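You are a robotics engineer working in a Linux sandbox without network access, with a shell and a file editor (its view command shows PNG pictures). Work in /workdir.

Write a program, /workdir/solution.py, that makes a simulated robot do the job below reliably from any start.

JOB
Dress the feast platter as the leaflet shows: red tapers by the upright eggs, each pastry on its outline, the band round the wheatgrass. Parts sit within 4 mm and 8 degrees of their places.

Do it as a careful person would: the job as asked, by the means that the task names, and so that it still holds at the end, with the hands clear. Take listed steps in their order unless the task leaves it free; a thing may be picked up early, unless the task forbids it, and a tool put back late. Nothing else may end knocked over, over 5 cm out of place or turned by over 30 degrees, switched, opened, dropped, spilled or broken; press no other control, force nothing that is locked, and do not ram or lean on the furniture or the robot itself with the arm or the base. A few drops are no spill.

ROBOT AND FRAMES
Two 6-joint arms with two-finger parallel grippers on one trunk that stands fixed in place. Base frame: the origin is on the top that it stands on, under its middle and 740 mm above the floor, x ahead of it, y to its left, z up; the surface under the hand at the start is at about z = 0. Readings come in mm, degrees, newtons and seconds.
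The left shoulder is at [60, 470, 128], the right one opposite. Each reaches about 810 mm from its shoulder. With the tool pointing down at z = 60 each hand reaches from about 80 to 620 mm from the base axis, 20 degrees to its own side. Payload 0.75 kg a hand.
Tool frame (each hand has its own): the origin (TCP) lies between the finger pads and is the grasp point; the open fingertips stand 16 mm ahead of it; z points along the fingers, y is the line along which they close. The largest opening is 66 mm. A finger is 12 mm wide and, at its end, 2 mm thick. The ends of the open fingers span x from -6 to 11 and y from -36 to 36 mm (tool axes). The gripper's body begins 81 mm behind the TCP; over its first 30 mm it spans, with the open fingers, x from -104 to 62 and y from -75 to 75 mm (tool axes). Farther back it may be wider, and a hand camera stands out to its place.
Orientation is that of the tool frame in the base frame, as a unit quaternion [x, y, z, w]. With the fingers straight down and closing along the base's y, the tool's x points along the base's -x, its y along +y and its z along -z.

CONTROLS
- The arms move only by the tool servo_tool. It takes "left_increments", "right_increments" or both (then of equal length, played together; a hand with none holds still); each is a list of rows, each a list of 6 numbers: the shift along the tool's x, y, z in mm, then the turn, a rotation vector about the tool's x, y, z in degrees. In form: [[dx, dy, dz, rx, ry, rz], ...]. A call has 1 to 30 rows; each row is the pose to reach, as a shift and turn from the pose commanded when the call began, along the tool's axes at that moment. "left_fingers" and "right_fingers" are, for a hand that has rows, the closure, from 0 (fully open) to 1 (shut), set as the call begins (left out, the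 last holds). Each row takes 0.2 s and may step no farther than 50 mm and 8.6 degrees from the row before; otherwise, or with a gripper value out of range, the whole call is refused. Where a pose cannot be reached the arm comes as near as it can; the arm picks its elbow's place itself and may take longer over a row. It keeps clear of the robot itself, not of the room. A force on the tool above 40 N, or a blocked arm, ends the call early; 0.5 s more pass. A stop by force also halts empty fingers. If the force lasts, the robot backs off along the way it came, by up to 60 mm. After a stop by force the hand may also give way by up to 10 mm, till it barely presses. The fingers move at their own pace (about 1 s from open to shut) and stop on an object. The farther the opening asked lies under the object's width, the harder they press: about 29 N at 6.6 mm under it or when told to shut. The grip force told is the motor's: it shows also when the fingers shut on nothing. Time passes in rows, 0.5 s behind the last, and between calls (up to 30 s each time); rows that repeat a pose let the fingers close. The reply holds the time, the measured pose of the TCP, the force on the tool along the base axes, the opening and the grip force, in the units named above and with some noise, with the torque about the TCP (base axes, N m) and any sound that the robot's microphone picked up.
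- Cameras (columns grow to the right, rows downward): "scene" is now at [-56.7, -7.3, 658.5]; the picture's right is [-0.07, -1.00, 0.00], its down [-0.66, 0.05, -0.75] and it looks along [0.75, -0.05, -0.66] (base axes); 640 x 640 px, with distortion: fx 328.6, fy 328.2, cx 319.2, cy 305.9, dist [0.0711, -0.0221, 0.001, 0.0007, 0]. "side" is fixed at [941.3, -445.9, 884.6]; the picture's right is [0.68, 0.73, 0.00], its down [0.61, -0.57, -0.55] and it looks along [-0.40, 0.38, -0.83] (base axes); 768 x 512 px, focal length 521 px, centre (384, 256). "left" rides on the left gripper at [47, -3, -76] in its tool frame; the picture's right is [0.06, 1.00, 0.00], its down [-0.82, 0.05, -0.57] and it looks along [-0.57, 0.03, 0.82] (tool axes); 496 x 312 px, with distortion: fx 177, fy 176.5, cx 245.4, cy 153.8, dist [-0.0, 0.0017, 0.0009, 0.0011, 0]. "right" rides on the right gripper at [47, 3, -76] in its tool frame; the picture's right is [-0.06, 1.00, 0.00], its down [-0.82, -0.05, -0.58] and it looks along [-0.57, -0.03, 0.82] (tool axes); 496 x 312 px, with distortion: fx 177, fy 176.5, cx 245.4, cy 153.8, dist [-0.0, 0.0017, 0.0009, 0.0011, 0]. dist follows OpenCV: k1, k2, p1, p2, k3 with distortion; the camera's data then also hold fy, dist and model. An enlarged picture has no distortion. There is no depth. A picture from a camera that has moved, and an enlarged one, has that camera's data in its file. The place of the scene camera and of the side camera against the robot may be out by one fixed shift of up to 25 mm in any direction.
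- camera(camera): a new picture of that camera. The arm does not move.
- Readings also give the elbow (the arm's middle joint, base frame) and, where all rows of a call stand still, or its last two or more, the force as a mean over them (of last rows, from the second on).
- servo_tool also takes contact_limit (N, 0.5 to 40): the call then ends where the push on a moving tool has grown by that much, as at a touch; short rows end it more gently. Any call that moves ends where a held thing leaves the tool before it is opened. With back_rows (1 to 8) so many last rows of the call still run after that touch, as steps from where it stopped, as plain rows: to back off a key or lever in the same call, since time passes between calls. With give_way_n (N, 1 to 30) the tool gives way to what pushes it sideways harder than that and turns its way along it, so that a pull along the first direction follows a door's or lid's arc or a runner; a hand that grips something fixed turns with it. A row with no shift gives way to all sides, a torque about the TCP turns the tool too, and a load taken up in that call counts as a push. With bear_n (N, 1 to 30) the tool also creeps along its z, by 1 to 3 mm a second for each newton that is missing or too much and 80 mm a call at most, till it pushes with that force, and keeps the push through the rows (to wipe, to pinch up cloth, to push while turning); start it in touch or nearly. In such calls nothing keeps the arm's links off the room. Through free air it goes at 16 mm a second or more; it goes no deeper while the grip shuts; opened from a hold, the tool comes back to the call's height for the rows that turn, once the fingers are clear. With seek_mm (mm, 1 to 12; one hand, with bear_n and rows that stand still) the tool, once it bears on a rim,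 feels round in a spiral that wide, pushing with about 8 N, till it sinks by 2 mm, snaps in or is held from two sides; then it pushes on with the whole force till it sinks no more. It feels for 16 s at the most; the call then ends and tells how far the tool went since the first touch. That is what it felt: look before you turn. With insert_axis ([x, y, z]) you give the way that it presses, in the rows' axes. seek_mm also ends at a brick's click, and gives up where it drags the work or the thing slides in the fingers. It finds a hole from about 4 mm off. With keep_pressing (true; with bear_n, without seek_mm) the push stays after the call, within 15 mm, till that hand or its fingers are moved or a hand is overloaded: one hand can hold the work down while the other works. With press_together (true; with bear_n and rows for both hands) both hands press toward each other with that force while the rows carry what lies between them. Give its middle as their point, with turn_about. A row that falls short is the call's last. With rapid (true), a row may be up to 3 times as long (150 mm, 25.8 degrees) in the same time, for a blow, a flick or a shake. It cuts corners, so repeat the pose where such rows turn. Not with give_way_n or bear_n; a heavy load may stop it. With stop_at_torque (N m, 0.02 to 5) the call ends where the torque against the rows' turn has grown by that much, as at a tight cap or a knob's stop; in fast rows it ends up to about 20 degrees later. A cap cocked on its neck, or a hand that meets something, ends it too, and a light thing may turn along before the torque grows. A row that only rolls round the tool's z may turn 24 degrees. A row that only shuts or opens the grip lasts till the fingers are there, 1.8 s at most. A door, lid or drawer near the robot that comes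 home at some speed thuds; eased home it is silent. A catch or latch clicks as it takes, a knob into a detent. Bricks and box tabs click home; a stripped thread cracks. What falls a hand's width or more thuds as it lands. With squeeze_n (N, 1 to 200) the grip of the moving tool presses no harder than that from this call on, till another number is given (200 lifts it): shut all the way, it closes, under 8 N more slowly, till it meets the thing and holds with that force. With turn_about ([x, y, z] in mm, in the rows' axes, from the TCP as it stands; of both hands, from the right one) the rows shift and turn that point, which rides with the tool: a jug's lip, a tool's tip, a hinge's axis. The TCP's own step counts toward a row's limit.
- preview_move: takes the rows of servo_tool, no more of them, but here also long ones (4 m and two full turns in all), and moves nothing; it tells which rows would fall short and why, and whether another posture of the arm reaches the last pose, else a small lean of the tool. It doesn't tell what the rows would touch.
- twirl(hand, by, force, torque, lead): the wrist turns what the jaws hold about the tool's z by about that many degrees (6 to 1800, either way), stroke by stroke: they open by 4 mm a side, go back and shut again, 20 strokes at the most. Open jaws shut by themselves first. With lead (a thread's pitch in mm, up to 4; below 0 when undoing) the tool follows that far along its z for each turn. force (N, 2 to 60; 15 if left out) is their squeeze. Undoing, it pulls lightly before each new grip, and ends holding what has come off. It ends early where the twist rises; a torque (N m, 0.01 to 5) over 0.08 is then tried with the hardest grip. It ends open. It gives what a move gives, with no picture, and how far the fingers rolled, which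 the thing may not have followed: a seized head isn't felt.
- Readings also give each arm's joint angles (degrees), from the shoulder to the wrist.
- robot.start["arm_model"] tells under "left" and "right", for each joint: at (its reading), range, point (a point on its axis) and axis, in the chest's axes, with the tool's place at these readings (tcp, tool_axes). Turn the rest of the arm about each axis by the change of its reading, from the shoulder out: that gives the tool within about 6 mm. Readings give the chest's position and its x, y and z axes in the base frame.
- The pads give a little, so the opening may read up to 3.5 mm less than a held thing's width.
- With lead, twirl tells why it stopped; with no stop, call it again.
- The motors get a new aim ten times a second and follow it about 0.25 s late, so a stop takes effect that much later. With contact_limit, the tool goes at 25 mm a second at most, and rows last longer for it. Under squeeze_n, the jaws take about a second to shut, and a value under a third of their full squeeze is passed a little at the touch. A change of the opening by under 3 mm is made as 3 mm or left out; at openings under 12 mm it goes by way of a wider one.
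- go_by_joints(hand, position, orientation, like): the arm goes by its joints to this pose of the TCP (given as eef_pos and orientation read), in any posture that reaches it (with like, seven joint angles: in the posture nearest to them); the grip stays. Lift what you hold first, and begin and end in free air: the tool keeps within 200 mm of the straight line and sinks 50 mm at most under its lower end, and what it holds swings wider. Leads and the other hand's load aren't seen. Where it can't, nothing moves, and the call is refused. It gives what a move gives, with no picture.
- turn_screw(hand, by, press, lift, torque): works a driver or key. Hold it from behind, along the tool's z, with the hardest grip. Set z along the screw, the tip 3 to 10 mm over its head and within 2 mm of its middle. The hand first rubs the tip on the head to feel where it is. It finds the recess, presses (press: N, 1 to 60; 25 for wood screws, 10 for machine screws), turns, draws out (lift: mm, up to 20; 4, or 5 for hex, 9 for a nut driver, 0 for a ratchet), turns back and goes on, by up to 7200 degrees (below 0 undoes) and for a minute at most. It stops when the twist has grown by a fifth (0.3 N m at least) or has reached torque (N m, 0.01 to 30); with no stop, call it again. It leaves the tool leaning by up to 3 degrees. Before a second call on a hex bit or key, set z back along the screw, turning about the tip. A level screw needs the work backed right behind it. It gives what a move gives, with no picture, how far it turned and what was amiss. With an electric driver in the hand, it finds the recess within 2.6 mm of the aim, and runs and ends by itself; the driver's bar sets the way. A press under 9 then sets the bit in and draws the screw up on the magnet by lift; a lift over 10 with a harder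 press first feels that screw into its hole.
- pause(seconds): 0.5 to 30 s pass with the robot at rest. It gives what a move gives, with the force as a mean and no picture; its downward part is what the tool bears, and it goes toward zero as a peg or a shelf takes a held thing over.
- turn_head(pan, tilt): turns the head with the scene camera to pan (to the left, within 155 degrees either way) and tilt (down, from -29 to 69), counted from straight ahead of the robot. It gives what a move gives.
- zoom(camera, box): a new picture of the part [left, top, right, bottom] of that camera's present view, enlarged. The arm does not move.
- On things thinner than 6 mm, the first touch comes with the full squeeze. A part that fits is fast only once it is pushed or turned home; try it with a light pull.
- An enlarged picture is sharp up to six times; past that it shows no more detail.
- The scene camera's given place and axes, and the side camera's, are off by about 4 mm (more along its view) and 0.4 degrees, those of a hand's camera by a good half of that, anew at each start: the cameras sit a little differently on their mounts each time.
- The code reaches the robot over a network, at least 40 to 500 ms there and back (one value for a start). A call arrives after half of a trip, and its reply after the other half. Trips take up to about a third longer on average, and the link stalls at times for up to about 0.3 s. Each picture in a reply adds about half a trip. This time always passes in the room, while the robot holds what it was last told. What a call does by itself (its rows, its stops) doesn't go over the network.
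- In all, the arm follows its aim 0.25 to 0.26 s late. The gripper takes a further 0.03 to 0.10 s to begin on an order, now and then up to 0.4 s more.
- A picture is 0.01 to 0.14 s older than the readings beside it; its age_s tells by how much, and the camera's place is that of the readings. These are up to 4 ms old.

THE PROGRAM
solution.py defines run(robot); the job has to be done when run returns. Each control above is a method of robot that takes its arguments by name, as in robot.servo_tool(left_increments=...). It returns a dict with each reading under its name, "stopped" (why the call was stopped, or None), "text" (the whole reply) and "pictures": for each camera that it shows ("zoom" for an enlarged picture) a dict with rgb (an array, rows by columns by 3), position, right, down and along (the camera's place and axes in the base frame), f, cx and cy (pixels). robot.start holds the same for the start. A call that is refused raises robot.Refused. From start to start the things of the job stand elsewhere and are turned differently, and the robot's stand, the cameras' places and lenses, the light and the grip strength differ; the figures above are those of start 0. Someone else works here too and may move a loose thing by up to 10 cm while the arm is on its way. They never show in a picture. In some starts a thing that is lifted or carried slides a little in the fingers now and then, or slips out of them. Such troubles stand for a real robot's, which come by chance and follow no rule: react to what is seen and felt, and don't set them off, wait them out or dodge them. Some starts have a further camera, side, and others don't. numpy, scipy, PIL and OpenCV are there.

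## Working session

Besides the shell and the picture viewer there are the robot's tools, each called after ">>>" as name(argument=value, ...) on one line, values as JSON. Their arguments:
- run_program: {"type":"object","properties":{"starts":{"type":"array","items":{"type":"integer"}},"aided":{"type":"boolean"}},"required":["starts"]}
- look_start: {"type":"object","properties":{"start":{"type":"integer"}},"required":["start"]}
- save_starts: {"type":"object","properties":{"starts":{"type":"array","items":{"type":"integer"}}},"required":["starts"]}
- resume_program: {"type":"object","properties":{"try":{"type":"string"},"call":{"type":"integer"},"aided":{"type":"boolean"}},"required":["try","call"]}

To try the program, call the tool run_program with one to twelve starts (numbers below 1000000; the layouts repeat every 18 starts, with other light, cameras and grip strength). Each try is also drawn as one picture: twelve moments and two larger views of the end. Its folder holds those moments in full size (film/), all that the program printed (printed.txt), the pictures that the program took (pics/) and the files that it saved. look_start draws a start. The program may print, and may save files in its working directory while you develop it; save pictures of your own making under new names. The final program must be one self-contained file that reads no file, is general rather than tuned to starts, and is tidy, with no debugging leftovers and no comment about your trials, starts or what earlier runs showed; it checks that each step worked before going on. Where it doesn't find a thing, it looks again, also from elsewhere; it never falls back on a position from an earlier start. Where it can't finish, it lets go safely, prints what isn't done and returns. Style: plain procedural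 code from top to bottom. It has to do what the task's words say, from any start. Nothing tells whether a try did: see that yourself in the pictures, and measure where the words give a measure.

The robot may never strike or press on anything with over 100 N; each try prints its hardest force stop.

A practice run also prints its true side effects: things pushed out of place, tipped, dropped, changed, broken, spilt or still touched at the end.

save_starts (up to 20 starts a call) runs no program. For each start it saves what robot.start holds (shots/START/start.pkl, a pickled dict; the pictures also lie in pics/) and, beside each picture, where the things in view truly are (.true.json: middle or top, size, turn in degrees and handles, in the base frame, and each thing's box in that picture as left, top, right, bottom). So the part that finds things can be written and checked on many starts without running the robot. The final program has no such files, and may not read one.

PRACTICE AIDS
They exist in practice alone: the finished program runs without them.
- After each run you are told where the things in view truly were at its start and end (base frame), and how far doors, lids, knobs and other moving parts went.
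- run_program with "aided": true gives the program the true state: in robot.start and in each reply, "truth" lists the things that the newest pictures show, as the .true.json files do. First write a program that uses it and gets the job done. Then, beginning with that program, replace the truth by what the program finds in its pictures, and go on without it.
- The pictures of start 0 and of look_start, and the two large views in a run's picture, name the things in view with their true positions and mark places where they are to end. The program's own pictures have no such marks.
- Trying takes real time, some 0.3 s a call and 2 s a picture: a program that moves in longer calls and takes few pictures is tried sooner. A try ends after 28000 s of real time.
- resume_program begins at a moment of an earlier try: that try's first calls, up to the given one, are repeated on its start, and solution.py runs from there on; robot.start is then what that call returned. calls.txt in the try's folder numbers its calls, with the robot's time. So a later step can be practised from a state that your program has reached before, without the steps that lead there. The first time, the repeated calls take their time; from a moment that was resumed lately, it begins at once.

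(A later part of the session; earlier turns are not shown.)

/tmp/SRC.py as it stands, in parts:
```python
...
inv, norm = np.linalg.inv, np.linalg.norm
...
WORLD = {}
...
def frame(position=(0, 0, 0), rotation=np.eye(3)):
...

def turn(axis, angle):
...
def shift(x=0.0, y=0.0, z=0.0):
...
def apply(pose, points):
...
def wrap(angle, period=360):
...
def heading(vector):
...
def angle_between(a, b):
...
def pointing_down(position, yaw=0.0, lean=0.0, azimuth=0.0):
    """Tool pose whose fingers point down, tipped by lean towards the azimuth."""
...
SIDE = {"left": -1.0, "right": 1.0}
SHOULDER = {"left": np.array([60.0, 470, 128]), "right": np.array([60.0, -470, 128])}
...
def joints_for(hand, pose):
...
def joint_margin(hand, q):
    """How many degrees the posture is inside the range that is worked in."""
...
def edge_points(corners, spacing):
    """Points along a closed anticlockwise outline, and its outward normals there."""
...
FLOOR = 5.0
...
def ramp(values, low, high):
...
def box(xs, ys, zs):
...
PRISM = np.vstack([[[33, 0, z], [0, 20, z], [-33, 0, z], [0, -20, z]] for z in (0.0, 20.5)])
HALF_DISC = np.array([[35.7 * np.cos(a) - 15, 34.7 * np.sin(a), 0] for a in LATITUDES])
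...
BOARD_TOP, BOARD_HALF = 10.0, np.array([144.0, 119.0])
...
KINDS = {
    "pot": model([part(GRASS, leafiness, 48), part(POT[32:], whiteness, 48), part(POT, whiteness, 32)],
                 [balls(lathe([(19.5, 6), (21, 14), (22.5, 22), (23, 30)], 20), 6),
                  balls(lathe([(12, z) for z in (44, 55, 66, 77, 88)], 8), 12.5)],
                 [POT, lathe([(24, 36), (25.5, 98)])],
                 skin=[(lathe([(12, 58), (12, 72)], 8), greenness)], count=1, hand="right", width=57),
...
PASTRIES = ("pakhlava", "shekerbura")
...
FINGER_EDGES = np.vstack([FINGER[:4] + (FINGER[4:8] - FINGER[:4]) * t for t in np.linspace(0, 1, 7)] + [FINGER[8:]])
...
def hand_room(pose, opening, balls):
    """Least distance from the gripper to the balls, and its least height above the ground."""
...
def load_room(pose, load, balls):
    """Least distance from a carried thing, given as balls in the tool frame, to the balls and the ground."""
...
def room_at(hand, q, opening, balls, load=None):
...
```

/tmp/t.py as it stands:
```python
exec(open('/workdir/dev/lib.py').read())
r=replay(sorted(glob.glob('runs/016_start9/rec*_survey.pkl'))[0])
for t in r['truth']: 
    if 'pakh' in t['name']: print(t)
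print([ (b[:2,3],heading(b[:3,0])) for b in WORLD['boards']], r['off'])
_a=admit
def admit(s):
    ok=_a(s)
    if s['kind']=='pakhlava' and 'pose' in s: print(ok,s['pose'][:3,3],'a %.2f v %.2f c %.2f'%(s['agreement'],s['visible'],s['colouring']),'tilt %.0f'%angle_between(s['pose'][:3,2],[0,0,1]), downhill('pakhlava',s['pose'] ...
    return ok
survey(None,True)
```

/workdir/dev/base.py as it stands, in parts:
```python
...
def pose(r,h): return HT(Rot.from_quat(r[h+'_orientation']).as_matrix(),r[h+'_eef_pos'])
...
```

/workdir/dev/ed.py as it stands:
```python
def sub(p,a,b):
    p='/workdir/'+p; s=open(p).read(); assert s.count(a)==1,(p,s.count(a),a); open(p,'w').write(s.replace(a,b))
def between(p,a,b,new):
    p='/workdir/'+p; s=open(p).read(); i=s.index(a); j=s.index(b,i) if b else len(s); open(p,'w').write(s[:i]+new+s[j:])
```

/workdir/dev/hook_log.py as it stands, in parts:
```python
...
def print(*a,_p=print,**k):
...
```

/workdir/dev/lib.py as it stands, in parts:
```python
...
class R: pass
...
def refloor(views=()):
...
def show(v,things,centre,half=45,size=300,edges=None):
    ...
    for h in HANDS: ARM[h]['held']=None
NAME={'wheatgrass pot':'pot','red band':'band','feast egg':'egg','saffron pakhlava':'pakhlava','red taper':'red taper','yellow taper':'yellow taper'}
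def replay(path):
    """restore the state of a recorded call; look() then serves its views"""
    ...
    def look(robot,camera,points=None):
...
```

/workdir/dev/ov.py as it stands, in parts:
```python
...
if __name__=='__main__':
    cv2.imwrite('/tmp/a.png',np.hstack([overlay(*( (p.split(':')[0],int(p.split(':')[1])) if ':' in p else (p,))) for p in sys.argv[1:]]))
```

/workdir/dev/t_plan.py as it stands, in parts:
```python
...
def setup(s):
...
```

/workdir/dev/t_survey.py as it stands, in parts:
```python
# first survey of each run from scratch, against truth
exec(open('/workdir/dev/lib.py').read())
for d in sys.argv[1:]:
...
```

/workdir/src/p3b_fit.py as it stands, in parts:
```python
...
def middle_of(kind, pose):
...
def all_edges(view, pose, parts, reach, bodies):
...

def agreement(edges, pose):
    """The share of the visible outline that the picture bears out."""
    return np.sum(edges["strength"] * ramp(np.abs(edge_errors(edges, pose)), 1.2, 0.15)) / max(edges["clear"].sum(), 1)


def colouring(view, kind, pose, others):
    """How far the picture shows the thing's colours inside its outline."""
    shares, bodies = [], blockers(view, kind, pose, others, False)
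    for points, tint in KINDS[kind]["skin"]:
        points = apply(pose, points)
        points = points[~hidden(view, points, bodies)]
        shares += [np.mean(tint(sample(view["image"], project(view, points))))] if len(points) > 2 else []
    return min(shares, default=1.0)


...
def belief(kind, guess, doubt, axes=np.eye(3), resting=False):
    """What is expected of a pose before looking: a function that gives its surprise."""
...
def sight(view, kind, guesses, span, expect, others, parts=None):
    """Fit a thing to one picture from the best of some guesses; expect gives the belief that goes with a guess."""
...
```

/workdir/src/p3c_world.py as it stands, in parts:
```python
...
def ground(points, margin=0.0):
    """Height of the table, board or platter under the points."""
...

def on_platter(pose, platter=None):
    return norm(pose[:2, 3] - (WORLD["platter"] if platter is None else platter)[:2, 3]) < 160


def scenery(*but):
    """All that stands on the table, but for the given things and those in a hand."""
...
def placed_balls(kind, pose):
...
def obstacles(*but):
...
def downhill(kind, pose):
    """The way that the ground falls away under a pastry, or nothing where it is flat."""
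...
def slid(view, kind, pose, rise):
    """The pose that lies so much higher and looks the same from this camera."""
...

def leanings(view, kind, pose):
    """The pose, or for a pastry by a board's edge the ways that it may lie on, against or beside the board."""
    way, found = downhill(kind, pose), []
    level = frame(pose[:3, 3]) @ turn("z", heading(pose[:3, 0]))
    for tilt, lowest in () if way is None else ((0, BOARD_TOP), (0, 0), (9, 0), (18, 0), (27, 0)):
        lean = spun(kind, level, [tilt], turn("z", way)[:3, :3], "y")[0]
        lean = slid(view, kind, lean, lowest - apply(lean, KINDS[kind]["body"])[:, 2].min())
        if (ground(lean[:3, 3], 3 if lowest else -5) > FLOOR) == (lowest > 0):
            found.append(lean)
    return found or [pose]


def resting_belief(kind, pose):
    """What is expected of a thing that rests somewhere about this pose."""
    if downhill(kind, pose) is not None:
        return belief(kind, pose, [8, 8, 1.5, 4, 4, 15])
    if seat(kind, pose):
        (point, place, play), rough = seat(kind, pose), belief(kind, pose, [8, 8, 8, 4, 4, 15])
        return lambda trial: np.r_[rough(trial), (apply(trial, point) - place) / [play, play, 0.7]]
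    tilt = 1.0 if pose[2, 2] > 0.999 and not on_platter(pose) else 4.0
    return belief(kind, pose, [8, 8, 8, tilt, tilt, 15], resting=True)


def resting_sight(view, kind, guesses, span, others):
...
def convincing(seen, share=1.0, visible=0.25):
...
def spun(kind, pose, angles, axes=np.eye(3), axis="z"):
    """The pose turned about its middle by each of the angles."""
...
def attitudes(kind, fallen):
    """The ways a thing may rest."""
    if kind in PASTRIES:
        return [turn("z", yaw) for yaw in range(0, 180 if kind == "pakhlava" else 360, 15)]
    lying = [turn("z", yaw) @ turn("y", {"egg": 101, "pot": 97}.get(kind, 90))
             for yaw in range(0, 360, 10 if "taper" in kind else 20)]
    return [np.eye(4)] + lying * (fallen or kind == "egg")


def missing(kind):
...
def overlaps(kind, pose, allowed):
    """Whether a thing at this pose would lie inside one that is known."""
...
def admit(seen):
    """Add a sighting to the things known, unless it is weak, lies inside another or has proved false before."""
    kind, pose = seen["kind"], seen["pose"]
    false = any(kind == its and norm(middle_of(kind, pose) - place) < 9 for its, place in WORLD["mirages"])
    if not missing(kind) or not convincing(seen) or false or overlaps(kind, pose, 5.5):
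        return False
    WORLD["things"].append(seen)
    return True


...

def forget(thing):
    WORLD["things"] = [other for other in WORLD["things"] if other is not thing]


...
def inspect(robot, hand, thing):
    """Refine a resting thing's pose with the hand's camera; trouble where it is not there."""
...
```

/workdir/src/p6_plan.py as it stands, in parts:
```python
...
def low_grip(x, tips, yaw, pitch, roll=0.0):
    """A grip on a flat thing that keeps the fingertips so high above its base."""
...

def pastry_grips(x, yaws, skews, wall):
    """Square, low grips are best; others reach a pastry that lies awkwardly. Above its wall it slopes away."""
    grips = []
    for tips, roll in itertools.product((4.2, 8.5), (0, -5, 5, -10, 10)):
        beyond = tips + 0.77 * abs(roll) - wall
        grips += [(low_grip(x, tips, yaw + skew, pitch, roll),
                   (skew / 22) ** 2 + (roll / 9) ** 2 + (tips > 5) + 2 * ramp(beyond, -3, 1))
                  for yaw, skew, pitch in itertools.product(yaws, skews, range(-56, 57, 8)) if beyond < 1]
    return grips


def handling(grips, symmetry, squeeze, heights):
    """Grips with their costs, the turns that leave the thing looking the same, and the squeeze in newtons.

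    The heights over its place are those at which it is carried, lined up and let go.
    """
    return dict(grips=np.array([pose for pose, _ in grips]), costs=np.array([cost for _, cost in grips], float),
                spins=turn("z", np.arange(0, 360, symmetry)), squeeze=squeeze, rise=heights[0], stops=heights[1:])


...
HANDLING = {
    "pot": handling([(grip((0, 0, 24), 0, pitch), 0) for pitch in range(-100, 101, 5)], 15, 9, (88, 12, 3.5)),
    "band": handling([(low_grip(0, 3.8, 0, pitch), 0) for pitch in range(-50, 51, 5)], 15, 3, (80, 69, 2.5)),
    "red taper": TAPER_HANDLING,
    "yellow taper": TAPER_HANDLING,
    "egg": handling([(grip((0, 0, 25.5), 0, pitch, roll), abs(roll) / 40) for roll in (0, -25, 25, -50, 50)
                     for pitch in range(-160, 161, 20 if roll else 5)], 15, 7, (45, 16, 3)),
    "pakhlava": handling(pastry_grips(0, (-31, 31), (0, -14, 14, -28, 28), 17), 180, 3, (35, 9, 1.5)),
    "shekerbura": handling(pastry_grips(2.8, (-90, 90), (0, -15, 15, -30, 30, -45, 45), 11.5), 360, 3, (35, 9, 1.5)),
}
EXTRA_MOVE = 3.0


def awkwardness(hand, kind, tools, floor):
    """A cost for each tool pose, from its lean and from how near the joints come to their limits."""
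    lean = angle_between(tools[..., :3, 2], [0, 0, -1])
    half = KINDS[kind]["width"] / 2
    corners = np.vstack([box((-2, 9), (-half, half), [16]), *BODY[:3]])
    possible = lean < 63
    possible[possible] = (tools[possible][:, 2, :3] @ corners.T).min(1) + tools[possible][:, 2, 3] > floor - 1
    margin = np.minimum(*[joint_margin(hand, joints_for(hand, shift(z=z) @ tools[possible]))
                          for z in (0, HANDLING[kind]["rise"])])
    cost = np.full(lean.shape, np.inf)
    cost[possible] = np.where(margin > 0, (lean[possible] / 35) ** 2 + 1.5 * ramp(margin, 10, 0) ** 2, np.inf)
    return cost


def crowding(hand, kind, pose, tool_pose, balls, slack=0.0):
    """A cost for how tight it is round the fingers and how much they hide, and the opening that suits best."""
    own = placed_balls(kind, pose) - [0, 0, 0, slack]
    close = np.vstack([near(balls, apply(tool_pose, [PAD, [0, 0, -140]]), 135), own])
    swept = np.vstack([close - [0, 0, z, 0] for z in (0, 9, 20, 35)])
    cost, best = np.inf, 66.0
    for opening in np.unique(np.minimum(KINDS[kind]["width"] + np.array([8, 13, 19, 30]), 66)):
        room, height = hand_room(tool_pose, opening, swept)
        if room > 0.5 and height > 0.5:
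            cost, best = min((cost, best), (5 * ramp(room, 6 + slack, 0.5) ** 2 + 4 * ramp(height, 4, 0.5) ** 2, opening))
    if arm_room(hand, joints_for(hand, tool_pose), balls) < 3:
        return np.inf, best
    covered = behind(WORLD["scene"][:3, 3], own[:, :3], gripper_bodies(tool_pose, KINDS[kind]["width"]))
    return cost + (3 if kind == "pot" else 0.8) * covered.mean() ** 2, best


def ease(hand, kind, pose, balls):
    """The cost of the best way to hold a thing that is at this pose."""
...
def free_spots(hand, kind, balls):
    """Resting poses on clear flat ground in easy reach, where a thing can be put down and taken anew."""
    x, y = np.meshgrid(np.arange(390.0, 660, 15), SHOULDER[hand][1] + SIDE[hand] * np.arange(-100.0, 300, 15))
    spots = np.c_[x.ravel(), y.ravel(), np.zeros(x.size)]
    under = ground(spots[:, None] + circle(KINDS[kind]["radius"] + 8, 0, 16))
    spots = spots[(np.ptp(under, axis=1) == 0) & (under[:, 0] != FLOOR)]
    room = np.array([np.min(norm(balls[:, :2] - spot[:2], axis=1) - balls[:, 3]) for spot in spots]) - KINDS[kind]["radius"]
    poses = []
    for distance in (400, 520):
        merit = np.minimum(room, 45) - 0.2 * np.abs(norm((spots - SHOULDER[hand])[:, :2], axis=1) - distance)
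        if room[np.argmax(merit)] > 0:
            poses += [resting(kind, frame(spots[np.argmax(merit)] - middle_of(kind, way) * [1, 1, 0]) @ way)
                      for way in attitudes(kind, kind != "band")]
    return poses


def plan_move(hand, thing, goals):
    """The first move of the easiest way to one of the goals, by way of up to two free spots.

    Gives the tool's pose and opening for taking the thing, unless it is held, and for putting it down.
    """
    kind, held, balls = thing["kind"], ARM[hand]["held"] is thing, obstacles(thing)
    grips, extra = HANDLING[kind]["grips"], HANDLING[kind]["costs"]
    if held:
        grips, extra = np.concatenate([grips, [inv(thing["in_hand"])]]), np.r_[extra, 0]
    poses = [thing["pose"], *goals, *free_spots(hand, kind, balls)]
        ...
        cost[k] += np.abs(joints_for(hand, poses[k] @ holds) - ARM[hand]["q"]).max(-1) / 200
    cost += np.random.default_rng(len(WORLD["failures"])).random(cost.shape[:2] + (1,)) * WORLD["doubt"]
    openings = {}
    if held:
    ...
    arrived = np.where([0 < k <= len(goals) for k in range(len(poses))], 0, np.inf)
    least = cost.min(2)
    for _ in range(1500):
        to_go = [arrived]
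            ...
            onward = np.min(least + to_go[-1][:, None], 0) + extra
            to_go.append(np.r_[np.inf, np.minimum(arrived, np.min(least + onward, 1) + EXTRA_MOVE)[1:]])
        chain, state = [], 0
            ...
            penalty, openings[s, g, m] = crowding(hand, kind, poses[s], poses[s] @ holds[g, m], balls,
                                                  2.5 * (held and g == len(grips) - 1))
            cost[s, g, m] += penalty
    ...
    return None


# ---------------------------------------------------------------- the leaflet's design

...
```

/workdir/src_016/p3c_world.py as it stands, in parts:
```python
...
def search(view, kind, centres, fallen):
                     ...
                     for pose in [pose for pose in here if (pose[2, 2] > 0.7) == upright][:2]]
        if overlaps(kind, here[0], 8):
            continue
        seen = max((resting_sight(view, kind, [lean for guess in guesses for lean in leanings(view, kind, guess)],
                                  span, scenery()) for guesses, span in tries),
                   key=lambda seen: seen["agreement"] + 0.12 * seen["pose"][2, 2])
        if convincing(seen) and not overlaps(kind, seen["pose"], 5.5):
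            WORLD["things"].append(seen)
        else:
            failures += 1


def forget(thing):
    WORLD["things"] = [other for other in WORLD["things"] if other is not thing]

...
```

```bash
cd /workdir && cat > /tmp/e.py <<'EOF'
exec(open('/workdir/dev/ed.py').read())
f='src/p3c_world.py'
between(f,'def leanings(','def resting_belief(','''def leanings(view, kind, pose):
    """The pose, or for a pastry by a board's edge the ways that it may lie on, against or beside the board."""
    way, found = downhill(kind, pose), []
    if way is None:
        return [pose]
    level = frame(pose[:3, 3]) @ turn("z", heading(pose[:3, 0]))
    askew = wrap(way - heading(WORLD["boards"][0][:3, 0]), 90)
    slopes = itertools.product((way - askew, way)[:1 + (abs(askew) > 12)], (9, 18, 27), [0])
    for way, tilt, lowest in [(0, 0, BOARD_TOP), (0, 0, 0), *slopes]:
        lean = spun(kind, level, [tilt], turn("z", way)[:3, :3], "y")[0]
        lean = slid(view, kind, lean, lowest - apply(lean, KINDS[kind]["body"])[:, 2].min())
        if (ground(lean[:3, 3], 3 if lowest else -5) > FLOOR) == (lowest > 0):
            found.append(lean)
    return found or [pose]


''')
sub(f,'''    if not missing(kind) or not convincing(seen) or false or overlaps(kind, pose, 5.5):
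''','''    weak = not convincing(seen, 1 + 0.3 * ramp(seen["visible"], 0.6, 0.25))
    if not missing(kind) or weak or false or overlaps(kind, pose, 5.5):
''')
EOF
python3 /tmp/e.py; python3 /tmp/t.py | tail -n +12 | grep -v "a 0\.[012]"
```

```text
True [396.  293.   10.2] a 0.80 v 1.00 c 0.88 tilt 0 None
True [492.7 293.2  10.1] a 0.79 v 1.00 c 0.97 tilt 0 None
True [492.8 368.   10.2] a 0.79 v 1.00 c 0.93 tilt 0 None
False [493.4 293.2  10. ] a 0.86 v 0.17 c 1.00 tilt 0 None
True [492.9 218.   10.2] a 0.80 v 1.00 c 0.85 tilt 0 None
True [409.9 230.2  10.2] a 0.83 v 1.00 c 0.87 tilt 0 None
False [646.2 192.6   6.4] a 0.41 v 1.00 c 0.60 tilt 22 -20.00000000000001
False [646.3 192.5   6.4] a 0.41 v 1.00 c 0.60 tilt 22 -20.00000000000001
False [646.2 192.5   6.4] a 0.41 v 1.00 c 0.60 tilt 22 -20.00000000000001
False [646.3 192.6   6.4] a 0.41 v 1.00 c 0.60 tilt 22 -20.00000000000001
False [646.2 192.5   6.4] a 0.40 v 1.00 c 0.59 tilt 22 -20.00000000000001
False [351.8  13.4   5.1] a 0.45 v 0.34 c 1.00 tilt 0 None
False [352.8 -68.6   5. ] a 0.45 v 0.33 c 1.00 tilt 0 None
False [646.2 192.6   6.4] a 0.41 v 1.00 c 0.60 tilt 22 -20.00000000000001
False [646.3 192.5   6.4] a 0.41 v 1.00 c 0.60 tilt 22 -20.00000000000001
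False [646.2 192.5   6.4] a 0.41 v 1.00 c 0.60 tilt 22 -20.00000000000001
False [646.3 192.6   6.4] a 0.41 v 1.00 c 0.60 tilt 22 -20.00000000000001
False [646.2 192.5   6.4] a 0.40 v 1.00 c 0.59 tilt 22 -20.00000000000001
False [351.8  13.4   5.1] a 0.45 v 0.34 c 1.00 tilt 0 None
False [352.8 -68.6   5. ] a 0.45 v 0.33 c 1.00 tilt 0 None
False [351.3  14.3   5. ] a 0.45 v 0.32 c 1.00 tilt 0 None
False [350.9  15.    5. ] a 0.45 v 0.30 c 1.00 tilt 0 None
False [352.7 -68.5   5. ] a 0.45 v 0.33 c 1.00 tilt 0 None
False [352.7 -68.7   5. ] a 0.46 v 0.33 c 1.00 tilt 0 None
```

```bash
cd /workdir && cat > /tmp/t.py <<'EOF'
exec(open('/workdir/dev/lib.py').read())
r=replay(sorted(glob.glob('runs/016_start9/rec*_survey.pkl'))[0])
v=look(None,'scene',np.array([[646,192,15.]]))
ims=[]
WORLD['things']=[]
P=shift(646,192,6)@turn('z',84)
for lean in leanings(v,'pakhlava',P):
    s=resting_sight(v,'pakhlava',spun('pakhlava',lean,(0,-6,6)),9,scenery())
    print(middle_of('pakhlava',s['pose']),heading(s['pose'][:3,0]),s['pose'][:3,2]*57,'%.2f %.2f'%(s['agreement'],s['colouring']))
    if len(ims)<1: ims.append(show(v,[],middle_of('pakhlava',P),55,400))
T=frame([648.8,192,21])@turn('y',27)@turn('z',84)@shift(z=-14)
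e=all_edges(v,T,KINDS['pakhlava']['parts'],1.2,[]); print(agreement(e,T))
ims.append(show(v,[dict(kind='pakhlava',pose=T)],middle_of('pakhlava',P),55,400,e))
ims.append(show(v,[s],middle_of('pakhlava',P),55,400,s['edges']))
s=sight(v,'pakhlava',[T],3,lambda p:belief('pakhlava',p,[8,8,1,4,4,8]),[]); print(s['agreement'],middle_of('pakhlava',s['pose']),s['pose'][:3,2]*57,heading(s['pose'][:3,0]))
ims.append(show(v,[s],middle_of('pakhlava',P),55,400,s['edges']))
cv2.imwrite('/tmp/a.png',np.hstack(ims))
EOF
python3 /tmp/t.py
```

```text
[644.9 190.8  20.2] 83.80028404664829 [ 0.5 -0.7 57. ] 0.19 0.37
[656.4 194.3  10.2] 84.34194542819105 [ 0.5 -1.1 57. ] 0.21 0.28
[651.2 192.9  13.3] 82.51077157941484 [10.8 -2.1 55.9] 0.28 0.54
[650.  192.5  15.9] 83.50091798914985 [21.1 -0.4 53. ] 0.40 0.59
[649.  192.   18.1] 84.4001487567884 [25.9 -0.3 50.8] 0.44 0.66
[651.7 193.   13. ] 83.35619237782255 [ 9.2 -3.1 56.2] 0.27 0.51
[650.3 192.1  15.6] 92.06324557431748 [19.6 -3.5 53.4] 0.33 0.60
[648.3 189.8  17.7] 94.15136704110502 [24.  -4.6 51.5] 0.36 0.60
0.19387658795513346
0.39343592809010236 [648.1 192.   17.7] [23.6 -0.1 51.9] 82.73591401740839
```

View /tmp/a.png

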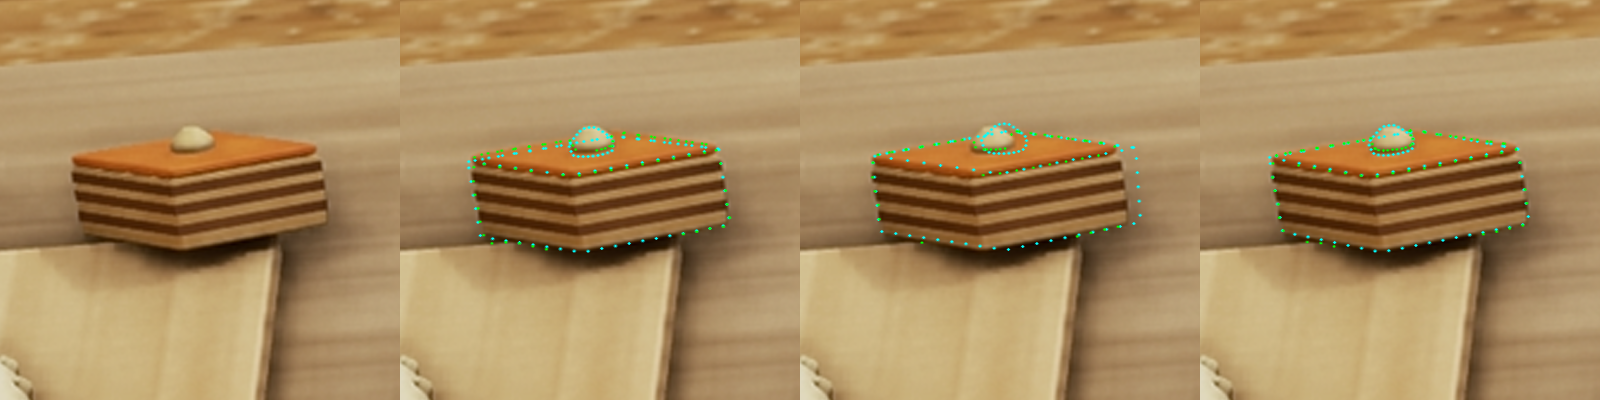

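```bash
cd /workdir && cat > /tmp/e.py <<'EOF'
exec(open('/workdir/dev/ed.py').read())
f='src/p3c_world.py'
sub(f,'''weak = not convincing(seen, 1 + 0.3 * ramp(seen["visible"], 0.6, 0.25))''','''weak = not convincing(seen, 0.82 + 0.18 * on_platter(pose) + 0.3 * ramp(seen["visible"], 0.6, 0.25))''')
EOF
python3 /tmp/e.py; (python3 dev/t_survey.py runs/016_start{0,2,4,5,6,7} > /tmp/o1 2>&1 &  python3 dev/t_survey.py runs/016_start{8,9,10,11,12,13} runs/015_start3 > /tmp/o2 2>&1; wait); cat /tmp/o1 /tmp/o2
```

```text
_start0 7s [5] {} she [663. 349.] y-75 t0 a0.84 | she [572. 291.] y171 t0 a0.77 | she [679. 175.] y16 t0 a0.90
_start2 7s [5] {} she [578. 353.] y4 t0 a0.80 | she [602. 269.] y90 t0 a0.79 | she [627. 192.] y11 t1 a0.88
_start4 6s [5] {} she [588. 284.] y89 t0 a0.83 | she [679. 331.] y0 t0 a0.82 | she [599. 215.] y155 t1 a0.79
_start5 8s [5] {} pak [657. 372.] y140 t18 a0.55 | she [683. 281.] y-27 t1 a0.76 | she [604. 290.] y90 t0 a0.75 | she [604. 215.] y90 t0 a0.76
_start6 7s [5] {} she [629. 295.] y-8 t1 a0.80 | she [678. 378.] y71 t10 a0.76 | she [695. 248.] y-6 t0 a0.80
_start7 6s [5] {} she [637. 407.] y86 t0 a0.80 | she [612. 346.] y71 t10 a0.77 | she [597. 239.] y-145 t17 a0.66
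_start8 7s [5] {} she [659. 284.] y9 t0 a0.87 | she [554. 364.] y-66 t0 a0.83 | she [609. 180.] y80 t1 a0.81
_start9 6s [5] {} pak [646. 193.] y-97 t22 a0.41 | she [593. 368.] y90 t0 a0.80 | she [658. 299.] y142 t12 a0.75 | she [576. 256.] y-5 t0 a0.76
start10 6s [5] {} she [603. 284.] y-13 t0 a0.77 | she [626. 355.] y92 t0 a0.84 | she [704. 207.] y-19 t9 a0.43
start11 17s [14] {'pot': 1} she [607. 331.] y89 t0 a0.86 | she [607. 256.] y89 t0 a0.82 | she [658. 405.] y-128 t16 a0.69
start12 7s [5] {} she [688. 315.] y121 t0 a0.85 | she [571. 309.] y-133 t0 a0.77 | she [637. 218.] y-6 t21 a0.70
start13 8s [5] {} she [687. 324.] y-86 t0 a0.84 | she [550. 263.] y-179 t0 a0.75 | she [675. 239.] y180 t0 a0.80
_start3 6s [5] {} she [626. 355.] y36 t1 a0.83 | she [700. 226.] y-52 t0 a0.85 | she [595. 197.] y87 t0 a0.80
```

```bash
cd /workdir && ls runs/016_start10/rec*inspect* | tail -12; grep -n "plan shek\|inspect" runs/016_start10/log.txt | tail -14 | cut -c1-200
```

```text
runs/016_start10/rec0568_inspect.pkl
runs/016_start10/rec0623_inspect.pkl
runs/016_start10/rec0641_inspect.pkl
runs/016_start10/rec0661_inspect.pkl
runs/016_start10/rec0698_inspect.pkl
runs/016_start10/rec0816_inspect.pkl
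runs/016_start10/rec0846_inspect.pkl
runs/016_start10/rec0881_inspect.pkl
runs/016_start10/rec0908_inspect.pkl
runs/016_start10/rec0928_inspect.pkl
runs/016_start10/rec0965_inspect.pkl
runs/016_start10/rec1022_inspect.pkl
580: 964/336 1680s  plan shekerbura [604.6 284.4  10.1] ('lean 40 40 open 55 49 final 1', [[1.9, 2.4], [0.0, 0.0]])
581: 966/337 1687s  inspect True change [-0.5  0.3  0.4 -0.1  0.9  0.1] 
582: 966/337 1687s  plan shekerbura [604.1 284.8  10.5] ('lean 40 40 open 55 49 final 1', [[1.4, 2.4], [0.0, 0.0]])
587: 981/339 1706s  plan shekerbura [603.9 285.   43. ] ('lean 40 41 open None 44 final 1', [[0.0, 4.1], [0.0, 0.0]])
613:1021/352 1795s  plan shekerbura [703.  206.3   4.3] ('lean 50 57 open 66 66 final 0', [[7.8, 8.3, 0.1, 0.7], [7.1, 7.1, 0.3, 0.3]])
614:1023/353 1803s  inspect True change [  7.   -0.7   1.5  -1.9 -12.1   3.9] 
615:1023/353 1803s  plan shekerbura [697.2 209.4   7.2] None
620:1030/356 1813s  plan shekerbura [697.2 209.4   7.2] None
624:1035/359 1817s  plan shekerbura [697.2 209.4   7.2] None
628:1040/362 1820s  plan shekerbura [697.2 209.4   7.2] None
632:1045/365 1824s  plan shekerbura [697.2 209.4   7.2] None
636:1050/368 1827s  plan shekerbura [697.2 209.4   7.2] None
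640:1055/371 1831s  plan shekerbura [697.2 209.4   7.2] None
644:1060/374 1834s  plan shekerbura [697.2 209.4   7.2] None
```

```bash
cd /workdir && cat > /tmp/t.py <<'EOF'
exec(open('/workdir/dev/lib.py').read())
r=replay('runs/016_start10/rec1022_inspect.pkl'); h,t=r['args']; P=t['pose']; c=middle_of('shekerbura',P)
print([ (b[:2,3],heading(b[:3,0])) for b in WORLD['boards']])
_r=resting_sight
def resting_sight(*a):
    s=_r(*a); print(s['view']['camera'],middle_of('shekerbura',s['pose']),'yaw %.0f'%heading(s['pose'][:3,0]),s['pose'][:3,2]*57,'%.2f %.2f %.2f'%(s['agreement'],s['visible'],s['colouring'])); return s
try: inspect(None,h,t)
except Trouble as e: print(e)
print(t['pose'][:3,3],heading(t['pose'][:3,0]),t['pose'][:3,2]*57)
v=r['views'][0]
cv2.imwrite('/tmp/a.png',np.hstack([show(v,[],c,55,400),show(v,[t],c,55,400),show(t['view'],[],c,55,400),show(t['view'],[t],c,55,400)]))
EOF
python3 /tmp/t.py
```

```text
[(array([531.9, 274.3]), np.float64(3.028470023496955)), (array([ 507.6, -362.5]), np.float64(0.18022523884044392))]
left [698.7 203.5  11.2] yaw 163 [-5.4  2.5 56.7] 0.34 1.00 1.00
scene [701.4 209.2  11.4] yaw 163 [-6.   0.8 56.7] 0.30 1.00 0.99
left [700.2 207.1  15.8] yaw 162 [19.8 -4.9 53.2] 0.58 1.00 1.00
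scene [700.1 208.5  15.9] yaw 164 [22.  -7.6 52. ] 0.74 1.00 1.00
left [697.4 211.8  19.4] yaw 166 [23.6 -6.6 51.5] 0.68 1.00 1.00
scene [695.6 207.4  19.4] yaw 163 [23.4 -7.9 51.4] 0.75 1.00 1.00
left [693.8 213.6  23. ] yaw 148 [26.8 -5.4 50. ] 0.45 1.00 1.00
scene [691.6 208.   23.1] yaw 150 [24.3 -5.1 51.3] 0.55 1.00 1.00
left [715.8 206.   12.1] yaw -22 [ 1.4  3.1 56.9] 0.35 1.00 1.00
scene [711.5 205.6  12.2] yaw -20 [ 2.3  0.5 57. ] 0.40 1.00 1.00
left [707.  210.3  14.1] yaw -20 [ 8.4 -1.3 56.4] 0.35 0.98 1.00
scene [707.6 205.3  14.1] yaw -19 [ 7.7 -1.6 56.5] 0.44 1.00 1.00
left [705.1 212.2  15.8] yaw -16 [17.1 -4.9 54.2] 0.46 1.00 1.00
scene [703.1 206.8  15.7] yaw -15 [18.6 -6.6 53.5] 0.55 1.00 1.00
left [702.5 213.1  17.5] yaw -30 [25.1 -5.  50.9] 0.39 1.00 1.00
scene [702.6 213.9  17.5] yaw -31 [24.3 -5.9 51.2] 0.40 1.00 1.00
[697.5 208.9   6. ] 162.95039193918737 [22.3 -6.1 52.1]
```

View /tmp/a.png

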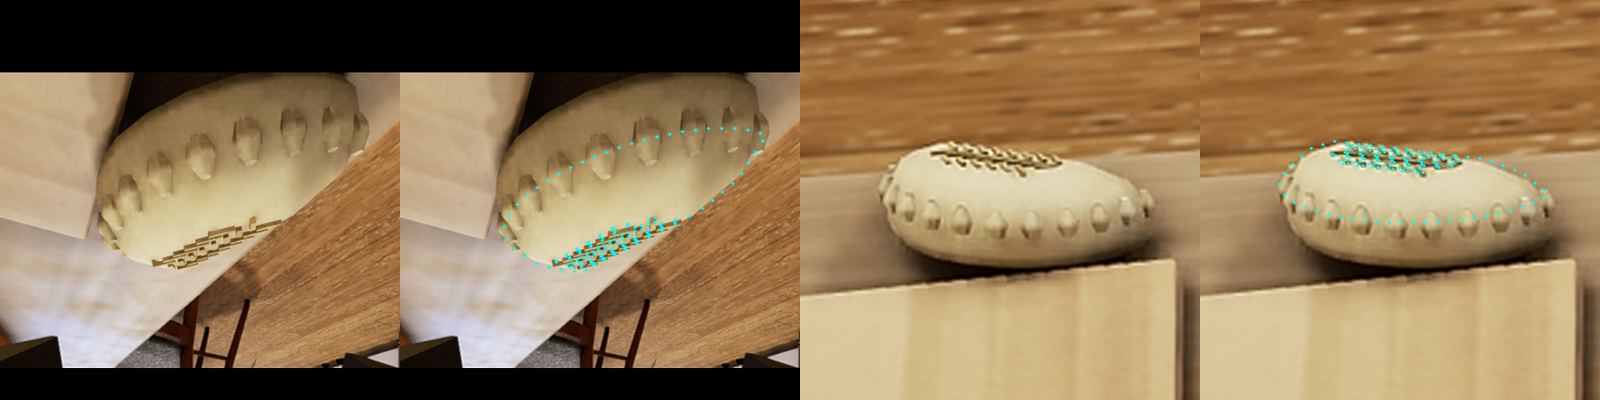

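```bash
cd /workdir && cat > /tmp/e.py <<'EOF'
exec(open('/workdir/dev/ed.py').read())
f='src/p3c_world.py'
between(f,'''        if kind in PASTRIES:
            tries = [(spun''','def forget(','''        if overlaps(kind, here[0], 8):
            continue
        if kind in PASTRIES:
            tries = [(spun(kind, lean, range(0, 180 if kind == "pakhlava" else 360, 6), lean[:3, :3]), 13)
                     for lean in leanings(view, kind, here[0])]
        else:
            tries = [(spun(kind, pose, (0, -7, 7)), 5) for upright in (True, False)
                     for pose in [pose for pose in here if (pose[2, 2] > 0.7) == upright][:2]]
        sightings = [resting_sight(view, kind, guesses, span, scenery()) for guesses, span in tries]
        failures += not admit(max(sightings, key=lambda seen: seen["agreement"] + 0.12 * seen["pose"][2, 2]))


''')
f='src/p6_plan.py'
between(f,'def pastry_grips(','def handling(','''def pastry_grips(x, yaws, wall):
    """Low, level grips are best; others reach a pastry that lies awkwardly. Above its wall it slopes away."""
    grips = []
    for tips, roll in itertools.product((4.2, 8.5), (0, -5, 5, -10, 10)):
        beyond = tips + 0.77 * abs(roll) - wall
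        grips += [(low_grip(x, tips, yaw, pitch, roll), (roll / 9) ** 2 + (tips > 5) + 2 * ramp(beyond, -3, 1))
                  for yaw, pitch in itertools.product(yaws, range(-55, 56, 5)) if beyond < 1]
    return grips


''')
sub(f,'pastry_grips(0, (-31, 31), (0, -14, 14, -28, 28), 17)','pastry_grips(0, (-31, 31), 17)')
sub(f,'pastry_grips(2.8, (-90, 90), (0, -15, 15, -30, 30, -45, 45), 11.5)','pastry_grips(2.8, (-90, 90), 11.5)')
between(f,'''    possible[possible] = (tools''','def crowding(','''    possible[possible] = (tools[possible][:, 2, :3] @ corners.T).min(1) + tools[possible][:, 2, 3] > floor - 3
    q = np.array([joints_for(hand, shift(z=z) @ tools[possible]) for z in (0, HANDLING[kind]["rise"])])
    margin = joint_margin(hand, q).min(0)
    strain = (lean[possible] / 35) ** 2 + 1.5 * ramp(margin, 10, 0) ** 2 + ramp(q[0, :, 2], 55, 26) ** 2
    cost = np.full(lean.shape, np.inf)
    cost[possible] = np.where(margin > 0, strain, np.inf)
    return cost


''')
sub(f,'''        room, height = hand_room(tool_pose, opening, swept)
        if room > 0.5 and height > 0.5:
            cost, best = min((cost, best), (5 * ramp(room, 6 + slack, 0.5) ** 2 + 4 * ramp(height, 4, 0.5) ** 2, opening))
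''','''        room, height = hand_room(tool_pose, opening, swept)
        if room > 0.5 and height + 2 * slack > 0.5:
            tightness = 5 * ramp(room, 6, 0.5) ** 2 + 4 * ramp(height + slack, 4, 0.5) ** 2
            cost, best = min((cost, best), (tightness, opening))
''')
sub(f,'''    x, y = np.meshgrid(np.arange(390.0, 660, 15), SHOULDER[hand][1] + SIDE[hand] * np.arange(-100.0, 300, 15))
''','''    x, y = np.meshgrid(np.arange(390, table_edge() - 100, 15), SIDE[hand] * np.arange(-505, -170, 15))
''')
sub(f,'''    room = np.array([np.min(norm(balls[:, :2] - spot[:2], axis=1) - balls[:, 3]) for spot in spots]) - KINDS[kind]["radius"]
''','''    room = np.array([np.min(norm(balls[:, :2] - spot[:2], axis=1) - balls[:, 3]) for spot in spots])
    room -= KINDS[kind]["radius"]
''')
sub(f,'''    cost += np.random.default_rng(len(WORLD["failures"])).random(cost.shape[:2] + (1,)) * WORLD["doubt"]
''','''    cost += whim(cost.shape[:2] + (1,))
''')
sub(f,'''def plan_move(hand''','''def whim(shape):
    """Random costs that grow while nothing works, so that other ways get tried."""
    return np.random.default_rng(int(10 * WORLD["doubt"])).random(shape) * max(0, WORLD["doubt"] - 1)


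def plan_move(hand''')
sub(f,'np.min(least + onward, 1) + EXTRA_MOVE)[1:]])','np.min(least + onward, 1) + detour)[1:]])')
sub(f,'''    least = cost.min(2)
''','''    least, detour = cost.min(2), 5 if held else 3
''')
sub(f,'EXTRA_MOVE = 3.0\n','')
sub(f,'2.5 * (held and g == len(grips) - 1))','1.5 * (held and g == len(grips) - 1))')
sub(f,'''# ---------------------------------------------------------------- the leaflet's design''','''# ---------------------------------------------------------------- nudging a pastry round

FINGERTIP = np.array([3.5, 0, 16])
PASTRY_EDGES = {"pakhlava": edge_points(PRISM[:4], 4), "shekerbura": edge_points(HALF_DISC, 4)}
HARD = 5.5


def pushed(kind, pose, tip, way):
    """Where a pastry slides to when a fingertip that moves this way has got to the point."""
    rim, normals = PASTRY_EDGES[kind]
    tip = apply(inv(pose), tip) * [1, 1, 0]
    gaps = np.sum((tip - rim) * normals, 1) - 4
    if gaps.max() > 0:
        return pose
    inward, lever = -normals[np.argmax(gaps)], np.cross([0, 0, 1], tip) / 17
    mobility = np.eye(3) + np.outer(lever, lever)
    slant = wrap(heading(np.linalg.solve(mobility, way @ pose[:3, :3])) - heading(inward))
    force = apply(turn("z", np.clip(slant, -25, 25)), inward)
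    force *= -gaps.max() / (inward @ mobility @ force)
    return pose @ frame(force) @ turn("z", np.degrees(lever @ force / 17))


def come_to_rest(kind, pose):
    """The pushed pastry lying flat; nothing where it would jam, hang on a board's edge or get near the table's."""
    if ground(pose[:3, 3], -9) < BOARD_TOP:
        for _ in range(5):
            if ground(apply(pose, PASTRY_EDGES[kind][0])).max() < BOARD_TOP:
                break
            pose = frame(apply(turn("z", downhill(kind, pose) or 0), [2, 0, 0])) @ pose
        else:
            return None
    return shift(z=ground(pose[:3, 3]) - pose[2, 3]) @ pose if pose[0, 3] < table_edge() - 20 else None


def skim(hand, kind, tips, balls):
    """The easiest tool poses that take the shut fingers' tips through the points just over the ground, and the cost."""
    outward, best = heading(tips[-1] - SHOULDER[hand]), (np.inf, None)
    for lean, yaw in itertools.product(range(10, 56, 5), (0, 180)):
        tools = pointing_down(tips * [1, 1, 0], outward + yaw, lean, outward) @ frame(-FINGERTIP)
        points = tools[:, None, :3, :3] @ FINGER_EDGES[..., None] + tools[:, None, :3, 3:]
        tools = shift(z=3.5 - np.min(points[..., 2, 0] - ground(points[..., 0], 3), 1)) @ tools
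        cost = awkwardness(hand, kind, tools, 0).max()
        if cost < best[0] and all(room_at(hand, joints_for(hand, pose), 0, balls) > 2.5 for pose in tools[::3]):
            best = (cost, tools)
    return best


def plan_nudge(hand, thing):
    """A push with the shut fingers that makes a pastry clearly easier to take, if it needs one and there is one."""
    kind, pose, balls = thing["kind"], thing["pose"], obstacles(thing)
    best, nudge = min(ease(hand, kind, pose, balls), 20), None
    if best < HARD or on_platter(pose):
        return None
    level, outward = frame(pose[:3, 3]) @ turn("z", heading(pose[:3, 0])), heading(pose[:3, 3] - SHOULDER[hand])
    pushes = list(itertools.product(range(-75, 76, 25), (-27, -21, -14, 0, 14, 21, 27)))
    for (veer, offset), luck in zip(pushes, whim(len(pushes))):
        lane = frame(pose[:3, 3]) @ turn("z", outward + veer)
        tips = apply(lane, box(range(-50, 40, 2), [offset], [0]))
        poses = list(itertools.accumulate(tips, lambda now, tip: pushed(kind, now, tip, lane[:3, 0]), initial=level))
        touch = sum(now is level for now in poses) - 1
        for end in range(touch + 7, min(touch + 22, len(tips)), 3) if touch > 3 else ():
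            after = come_to_rest(kind, poses[end])
            if after is None or load_room(shift(z=9) @ after, KINDS[kind]["balls"], balls) < 3:
                continue
            cost = ease(hand, kind, after, balls) + 1 + luck + (end - touch) / 20
            strain, tools = skim(hand, kind, tips[touch - 4:end], balls) if cost < best else (np.inf, None)
            if cost + strain / 4 < best and hand_room(tools[0], 0, placed_balls(kind, pose))[0] > 3:
                best, nudge = cost + strain / 4, dict(take=tools[0], opening=40, push=tools, after=after)
    return nudge


# ---------------------------------------------------------------- the leaflet's design''')
f='src/p3c_world.py'
sub(f,'''def on_platter(''','''def table_edge():
    """How far ahead the table ends, judged by the boards."""
    return min(board[0, 3] for board in WORLD["boards"]) + 230


def on_platter(''')
EOF
python3 /tmp/e.py; cat > dev/t_nudge.py <<'EOF'
__name__='x'; exec(open('/workdir/dev/t_plan.py').read())
for s in map(int,sys.argv[1:]):
    setup(s); refloor()
    if s==10:
        for t in WORLD['things']:
            if t['kind']=='shekerbura' and t['pose'][0,3]>690: t['pose']=frame([697.5,208.9,6])@turn('z',-15)@turn('y',23)@turn('z',178)
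    for kind in PASTRIES:
        T=[t for t in WORLD['things'] if t['kind']==kind]
        while T:
            E=[ease('left',kind,t['pose'],obstacles(t)) for t in T]; k=int(np.argmin(E)); t=T.pop(k)
            if E[k]>3.5:
                t0=time.time(); n=plan_nudge('left',t); P=t['pose']; out=heading(P[:3,3]-SHOULDER['left'])
                print(s,kind[:3],P[:3,3],'d%.0f rel %.0f tilt %.0f ease %.1f'%(norm((P[:3,3]-SHOULDER['left'])[:2]),wrap(heading(P[:3,0])-out),angle_between(P[:3,2],[0,0,1]),E[k]),end=' ')
                if n:
                    A=n['after']; tips=np.array([apply(p,FINGERTIP) for p in n['push']])
                    print('-> %s turn %.0f ease %.1f | veer %.0f len %.0f lean %.0f z %.0f..%.0f'%(A[:3,3]-P[:3,3],wrap(heading(A[:3,0])-heading(P[:3,0])),ease('left',kind,A,obstacles(t)),wrap(heading(tips[-1]-tips[0])-out),norm(tips[-1]-tips[0]),lean(n['take']),tips[0,2],tips[-1,2]),end=' ')
                print('%.1fs edge %.0f'%(time.time()-t0,table_edge()),flush=True)
            forget(t)
EOF
(python3 dev/t_nudge.py 0 1 2 3 4 5 6 7 8 > /tmp/o1 2>&1 & python3 dev/t_nudge.py 9 10 11 12 13 14 15 16 17 > /tmp/o2 2>&1; wait); cat /tmp/o1 /tmp/o2
```

```text
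3 she [701.3 226.3  -0.1] d686 rel -31 tilt 0 ease inf -> [ -1.2 -12.    0.1] turn -50 ease 1.5 | veer -50 len 44 lean 40 z 7..7 1.2s edge 729
4 she [680.1 331.4   0. ] d635 rel 13 tilt 0 ease 6.4 -> [11.7  2.7 -0. ] turn 44 ease 0.9 | veer -0 len 38 lean 25 z 6..6 1.3s edge 718
5 she [683.7 282.1  -0.4] d651 rel -11 tilt 0 ease inf -> [ 7.9 -7.2  0.4] turn -37 ease 1.7 | veer 0 len 32 lean 25 z 6..6 0.8s edge 732
6 she [695.6 247.9   0.2] d673 rel 13 tilt 1 ease inf -> [10.2  6.1 -0.2] turn 50 ease 1.4 | veer 25 len 44 lean 35 z 7..7 0.8s edge 734
9 she [657.1 298.7   5.7] d621 rel 159 tilt 11 ease 3.8 0.0s edge 725
10 she [697.5 208.9   6. ] d689 rel -175 tilt 23 ease inf -> [13.2 10.6 -6. ] turn 45 ease 6.1 | veer 25 len 45 lean 40 z 17..7 0.5s edge 737
12 she [633.7 216.6   9.2] d627 rel 14 tilt 25 ease inf 0.2s edge 716
13 she [675.6 239.5   0.2] d657 rel -160 tilt 0 ease 5.6 -> [ 3.9  9.5 -0.2] turn 32 ease 1.1 | veer 50 len 32 lean 30 z 6..6 1.1s edge 715
14 she [700.8 353.1   0.1] d651 rel 176 tilt 0 ease inf -> [ -3.  -15.   -0.1] turn -42 ease 1.3 | veer -50 len 44 lean 30 z 6..6 1.0s edge 738
15 pak [688.5 182.1   0. ] d691 rel 103 tilt 0 ease 9.8 -> [ 7.4 10.9 -0. ] turn 33 ease 1.7 | veer 50 len 32 lean 40 z 7..7 6.5s edge 724
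15 she [621.4 200.5   9. ] d623 rel 8 tilt 1 ease 5.5 0.0s edge 724
15 she [662.3 330.5   0.5] d618 rel -171 tilt 2 ease inf -> [11.1 11.9 -0.5] turn 45 ease 0.7 | veer 25 len 45 lean 20 z 15..5 5.3s edge 724
16 pak [689.4 278.4   0. ] d658 rel -76 tilt 0 ease 5.4 0.1s edge 725
```

```bash
cd /workdir && cat > /tmp/e.py <<'EOF'
exec(open('/workdir/dev/ed.py').read())
f='src/p6_plan.py'
sub(f,'box(range(-50, 40, 2), [offset], [0])','box(range(-50, 60, 2), [offset], [0])')
sub(f,'min(touch + 22, len(tips))','min(touch + 32, len(tips))')
EOF
python3 /tmp/e.py; (python3 dev/t_nudge.py 3 4 5 6 7 > /tmp/o1 2>&1 & python3 dev/t_nudge.py 10 12 13 14 15 > /tmp/o2 2>&1; wait); cat /tmp/o1 /tmp/o2
```

```text
3 she [701.3 226.3  -0.1] d686 rel -31 tilt 0 ease inf -> [ -1.2 -12.    0.1] turn -50 ease 1.5 | veer -50 len 44 lean 40 z 7..7 1.6s edge 729
4 she [680.1 331.4   0. ] d635 rel 13 tilt 0 ease 6.4 -> [11.7  2.7 -0. ] turn 44 ease 0.9 | veer -0 len 38 lean 25 z 6..6 1.9s edge 718
5 she [683.7 282.1  -0.4] d651 rel -11 tilt 0 ease inf -> [  7.6 -17.3   0.4] turn -67 ease 0.9 | veer -25 len 56 lean 30 z 6..6 1.3s edge 732
6 she [695.6 247.9   0.2] d673 rel 13 tilt 1 ease inf -> [10.2  6.1 -0.2] turn 50 ease 1.4 | veer 25 len 44 lean 35 z 7..7 1.3s edge 734
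10 she [697.5 208.9   6. ] d689 rel -175 tilt 23 ease inf -> [18.4 29.7 -6. ] turn 66 ease 1.7 | veer 50 len 69 lean 40 z 17..7 0.8s edge 737
12 she [633.7 216.6   9.2] d627 rel 14 tilt 25 ease inf -> [24.8 14.9 -9.2] turn 14 ease 6.5 | veer 75 len 57 lean 20 z 15..5 0.4s edge 716
13 she [675.6 239.5   0.2] d657 rel -160 tilt 0 ease 5.6 -> [ 3.9  9.5 -0.2] turn 32 ease 1.1 | veer 50 len 32 lean 30 z 6..6 1.8s edge 715
14 she [700.8 353.1   0.1] d651 rel 176 tilt 0 ease inf -> [-14.4 -22.8  -0.1] turn -42 ease 1.0 | veer -75 len 50 lean 30 z 6..6 1.6s edge 738
15 pak [688.5 182.1   0. ] d691 rel 103 tilt 0 ease 9.8 -> [ 7.4 10.9 -0. ] turn 33 ease 1.7 | veer 50 len 32 lean 40 z 7..7 9.6s edge 724
15 she [621.4 200.5   9. ] d623 rel 8 tilt 1 ease 5.5 0.0s edge 724
15 she [662.3 330.5   0.5] d618 rel -171 tilt 2 ease inf -> [11.1 11.9 -0.5] turn 45 ease 0.7 | veer 25 len 45 lean 20 z 15..5 7.6s edge 724
```

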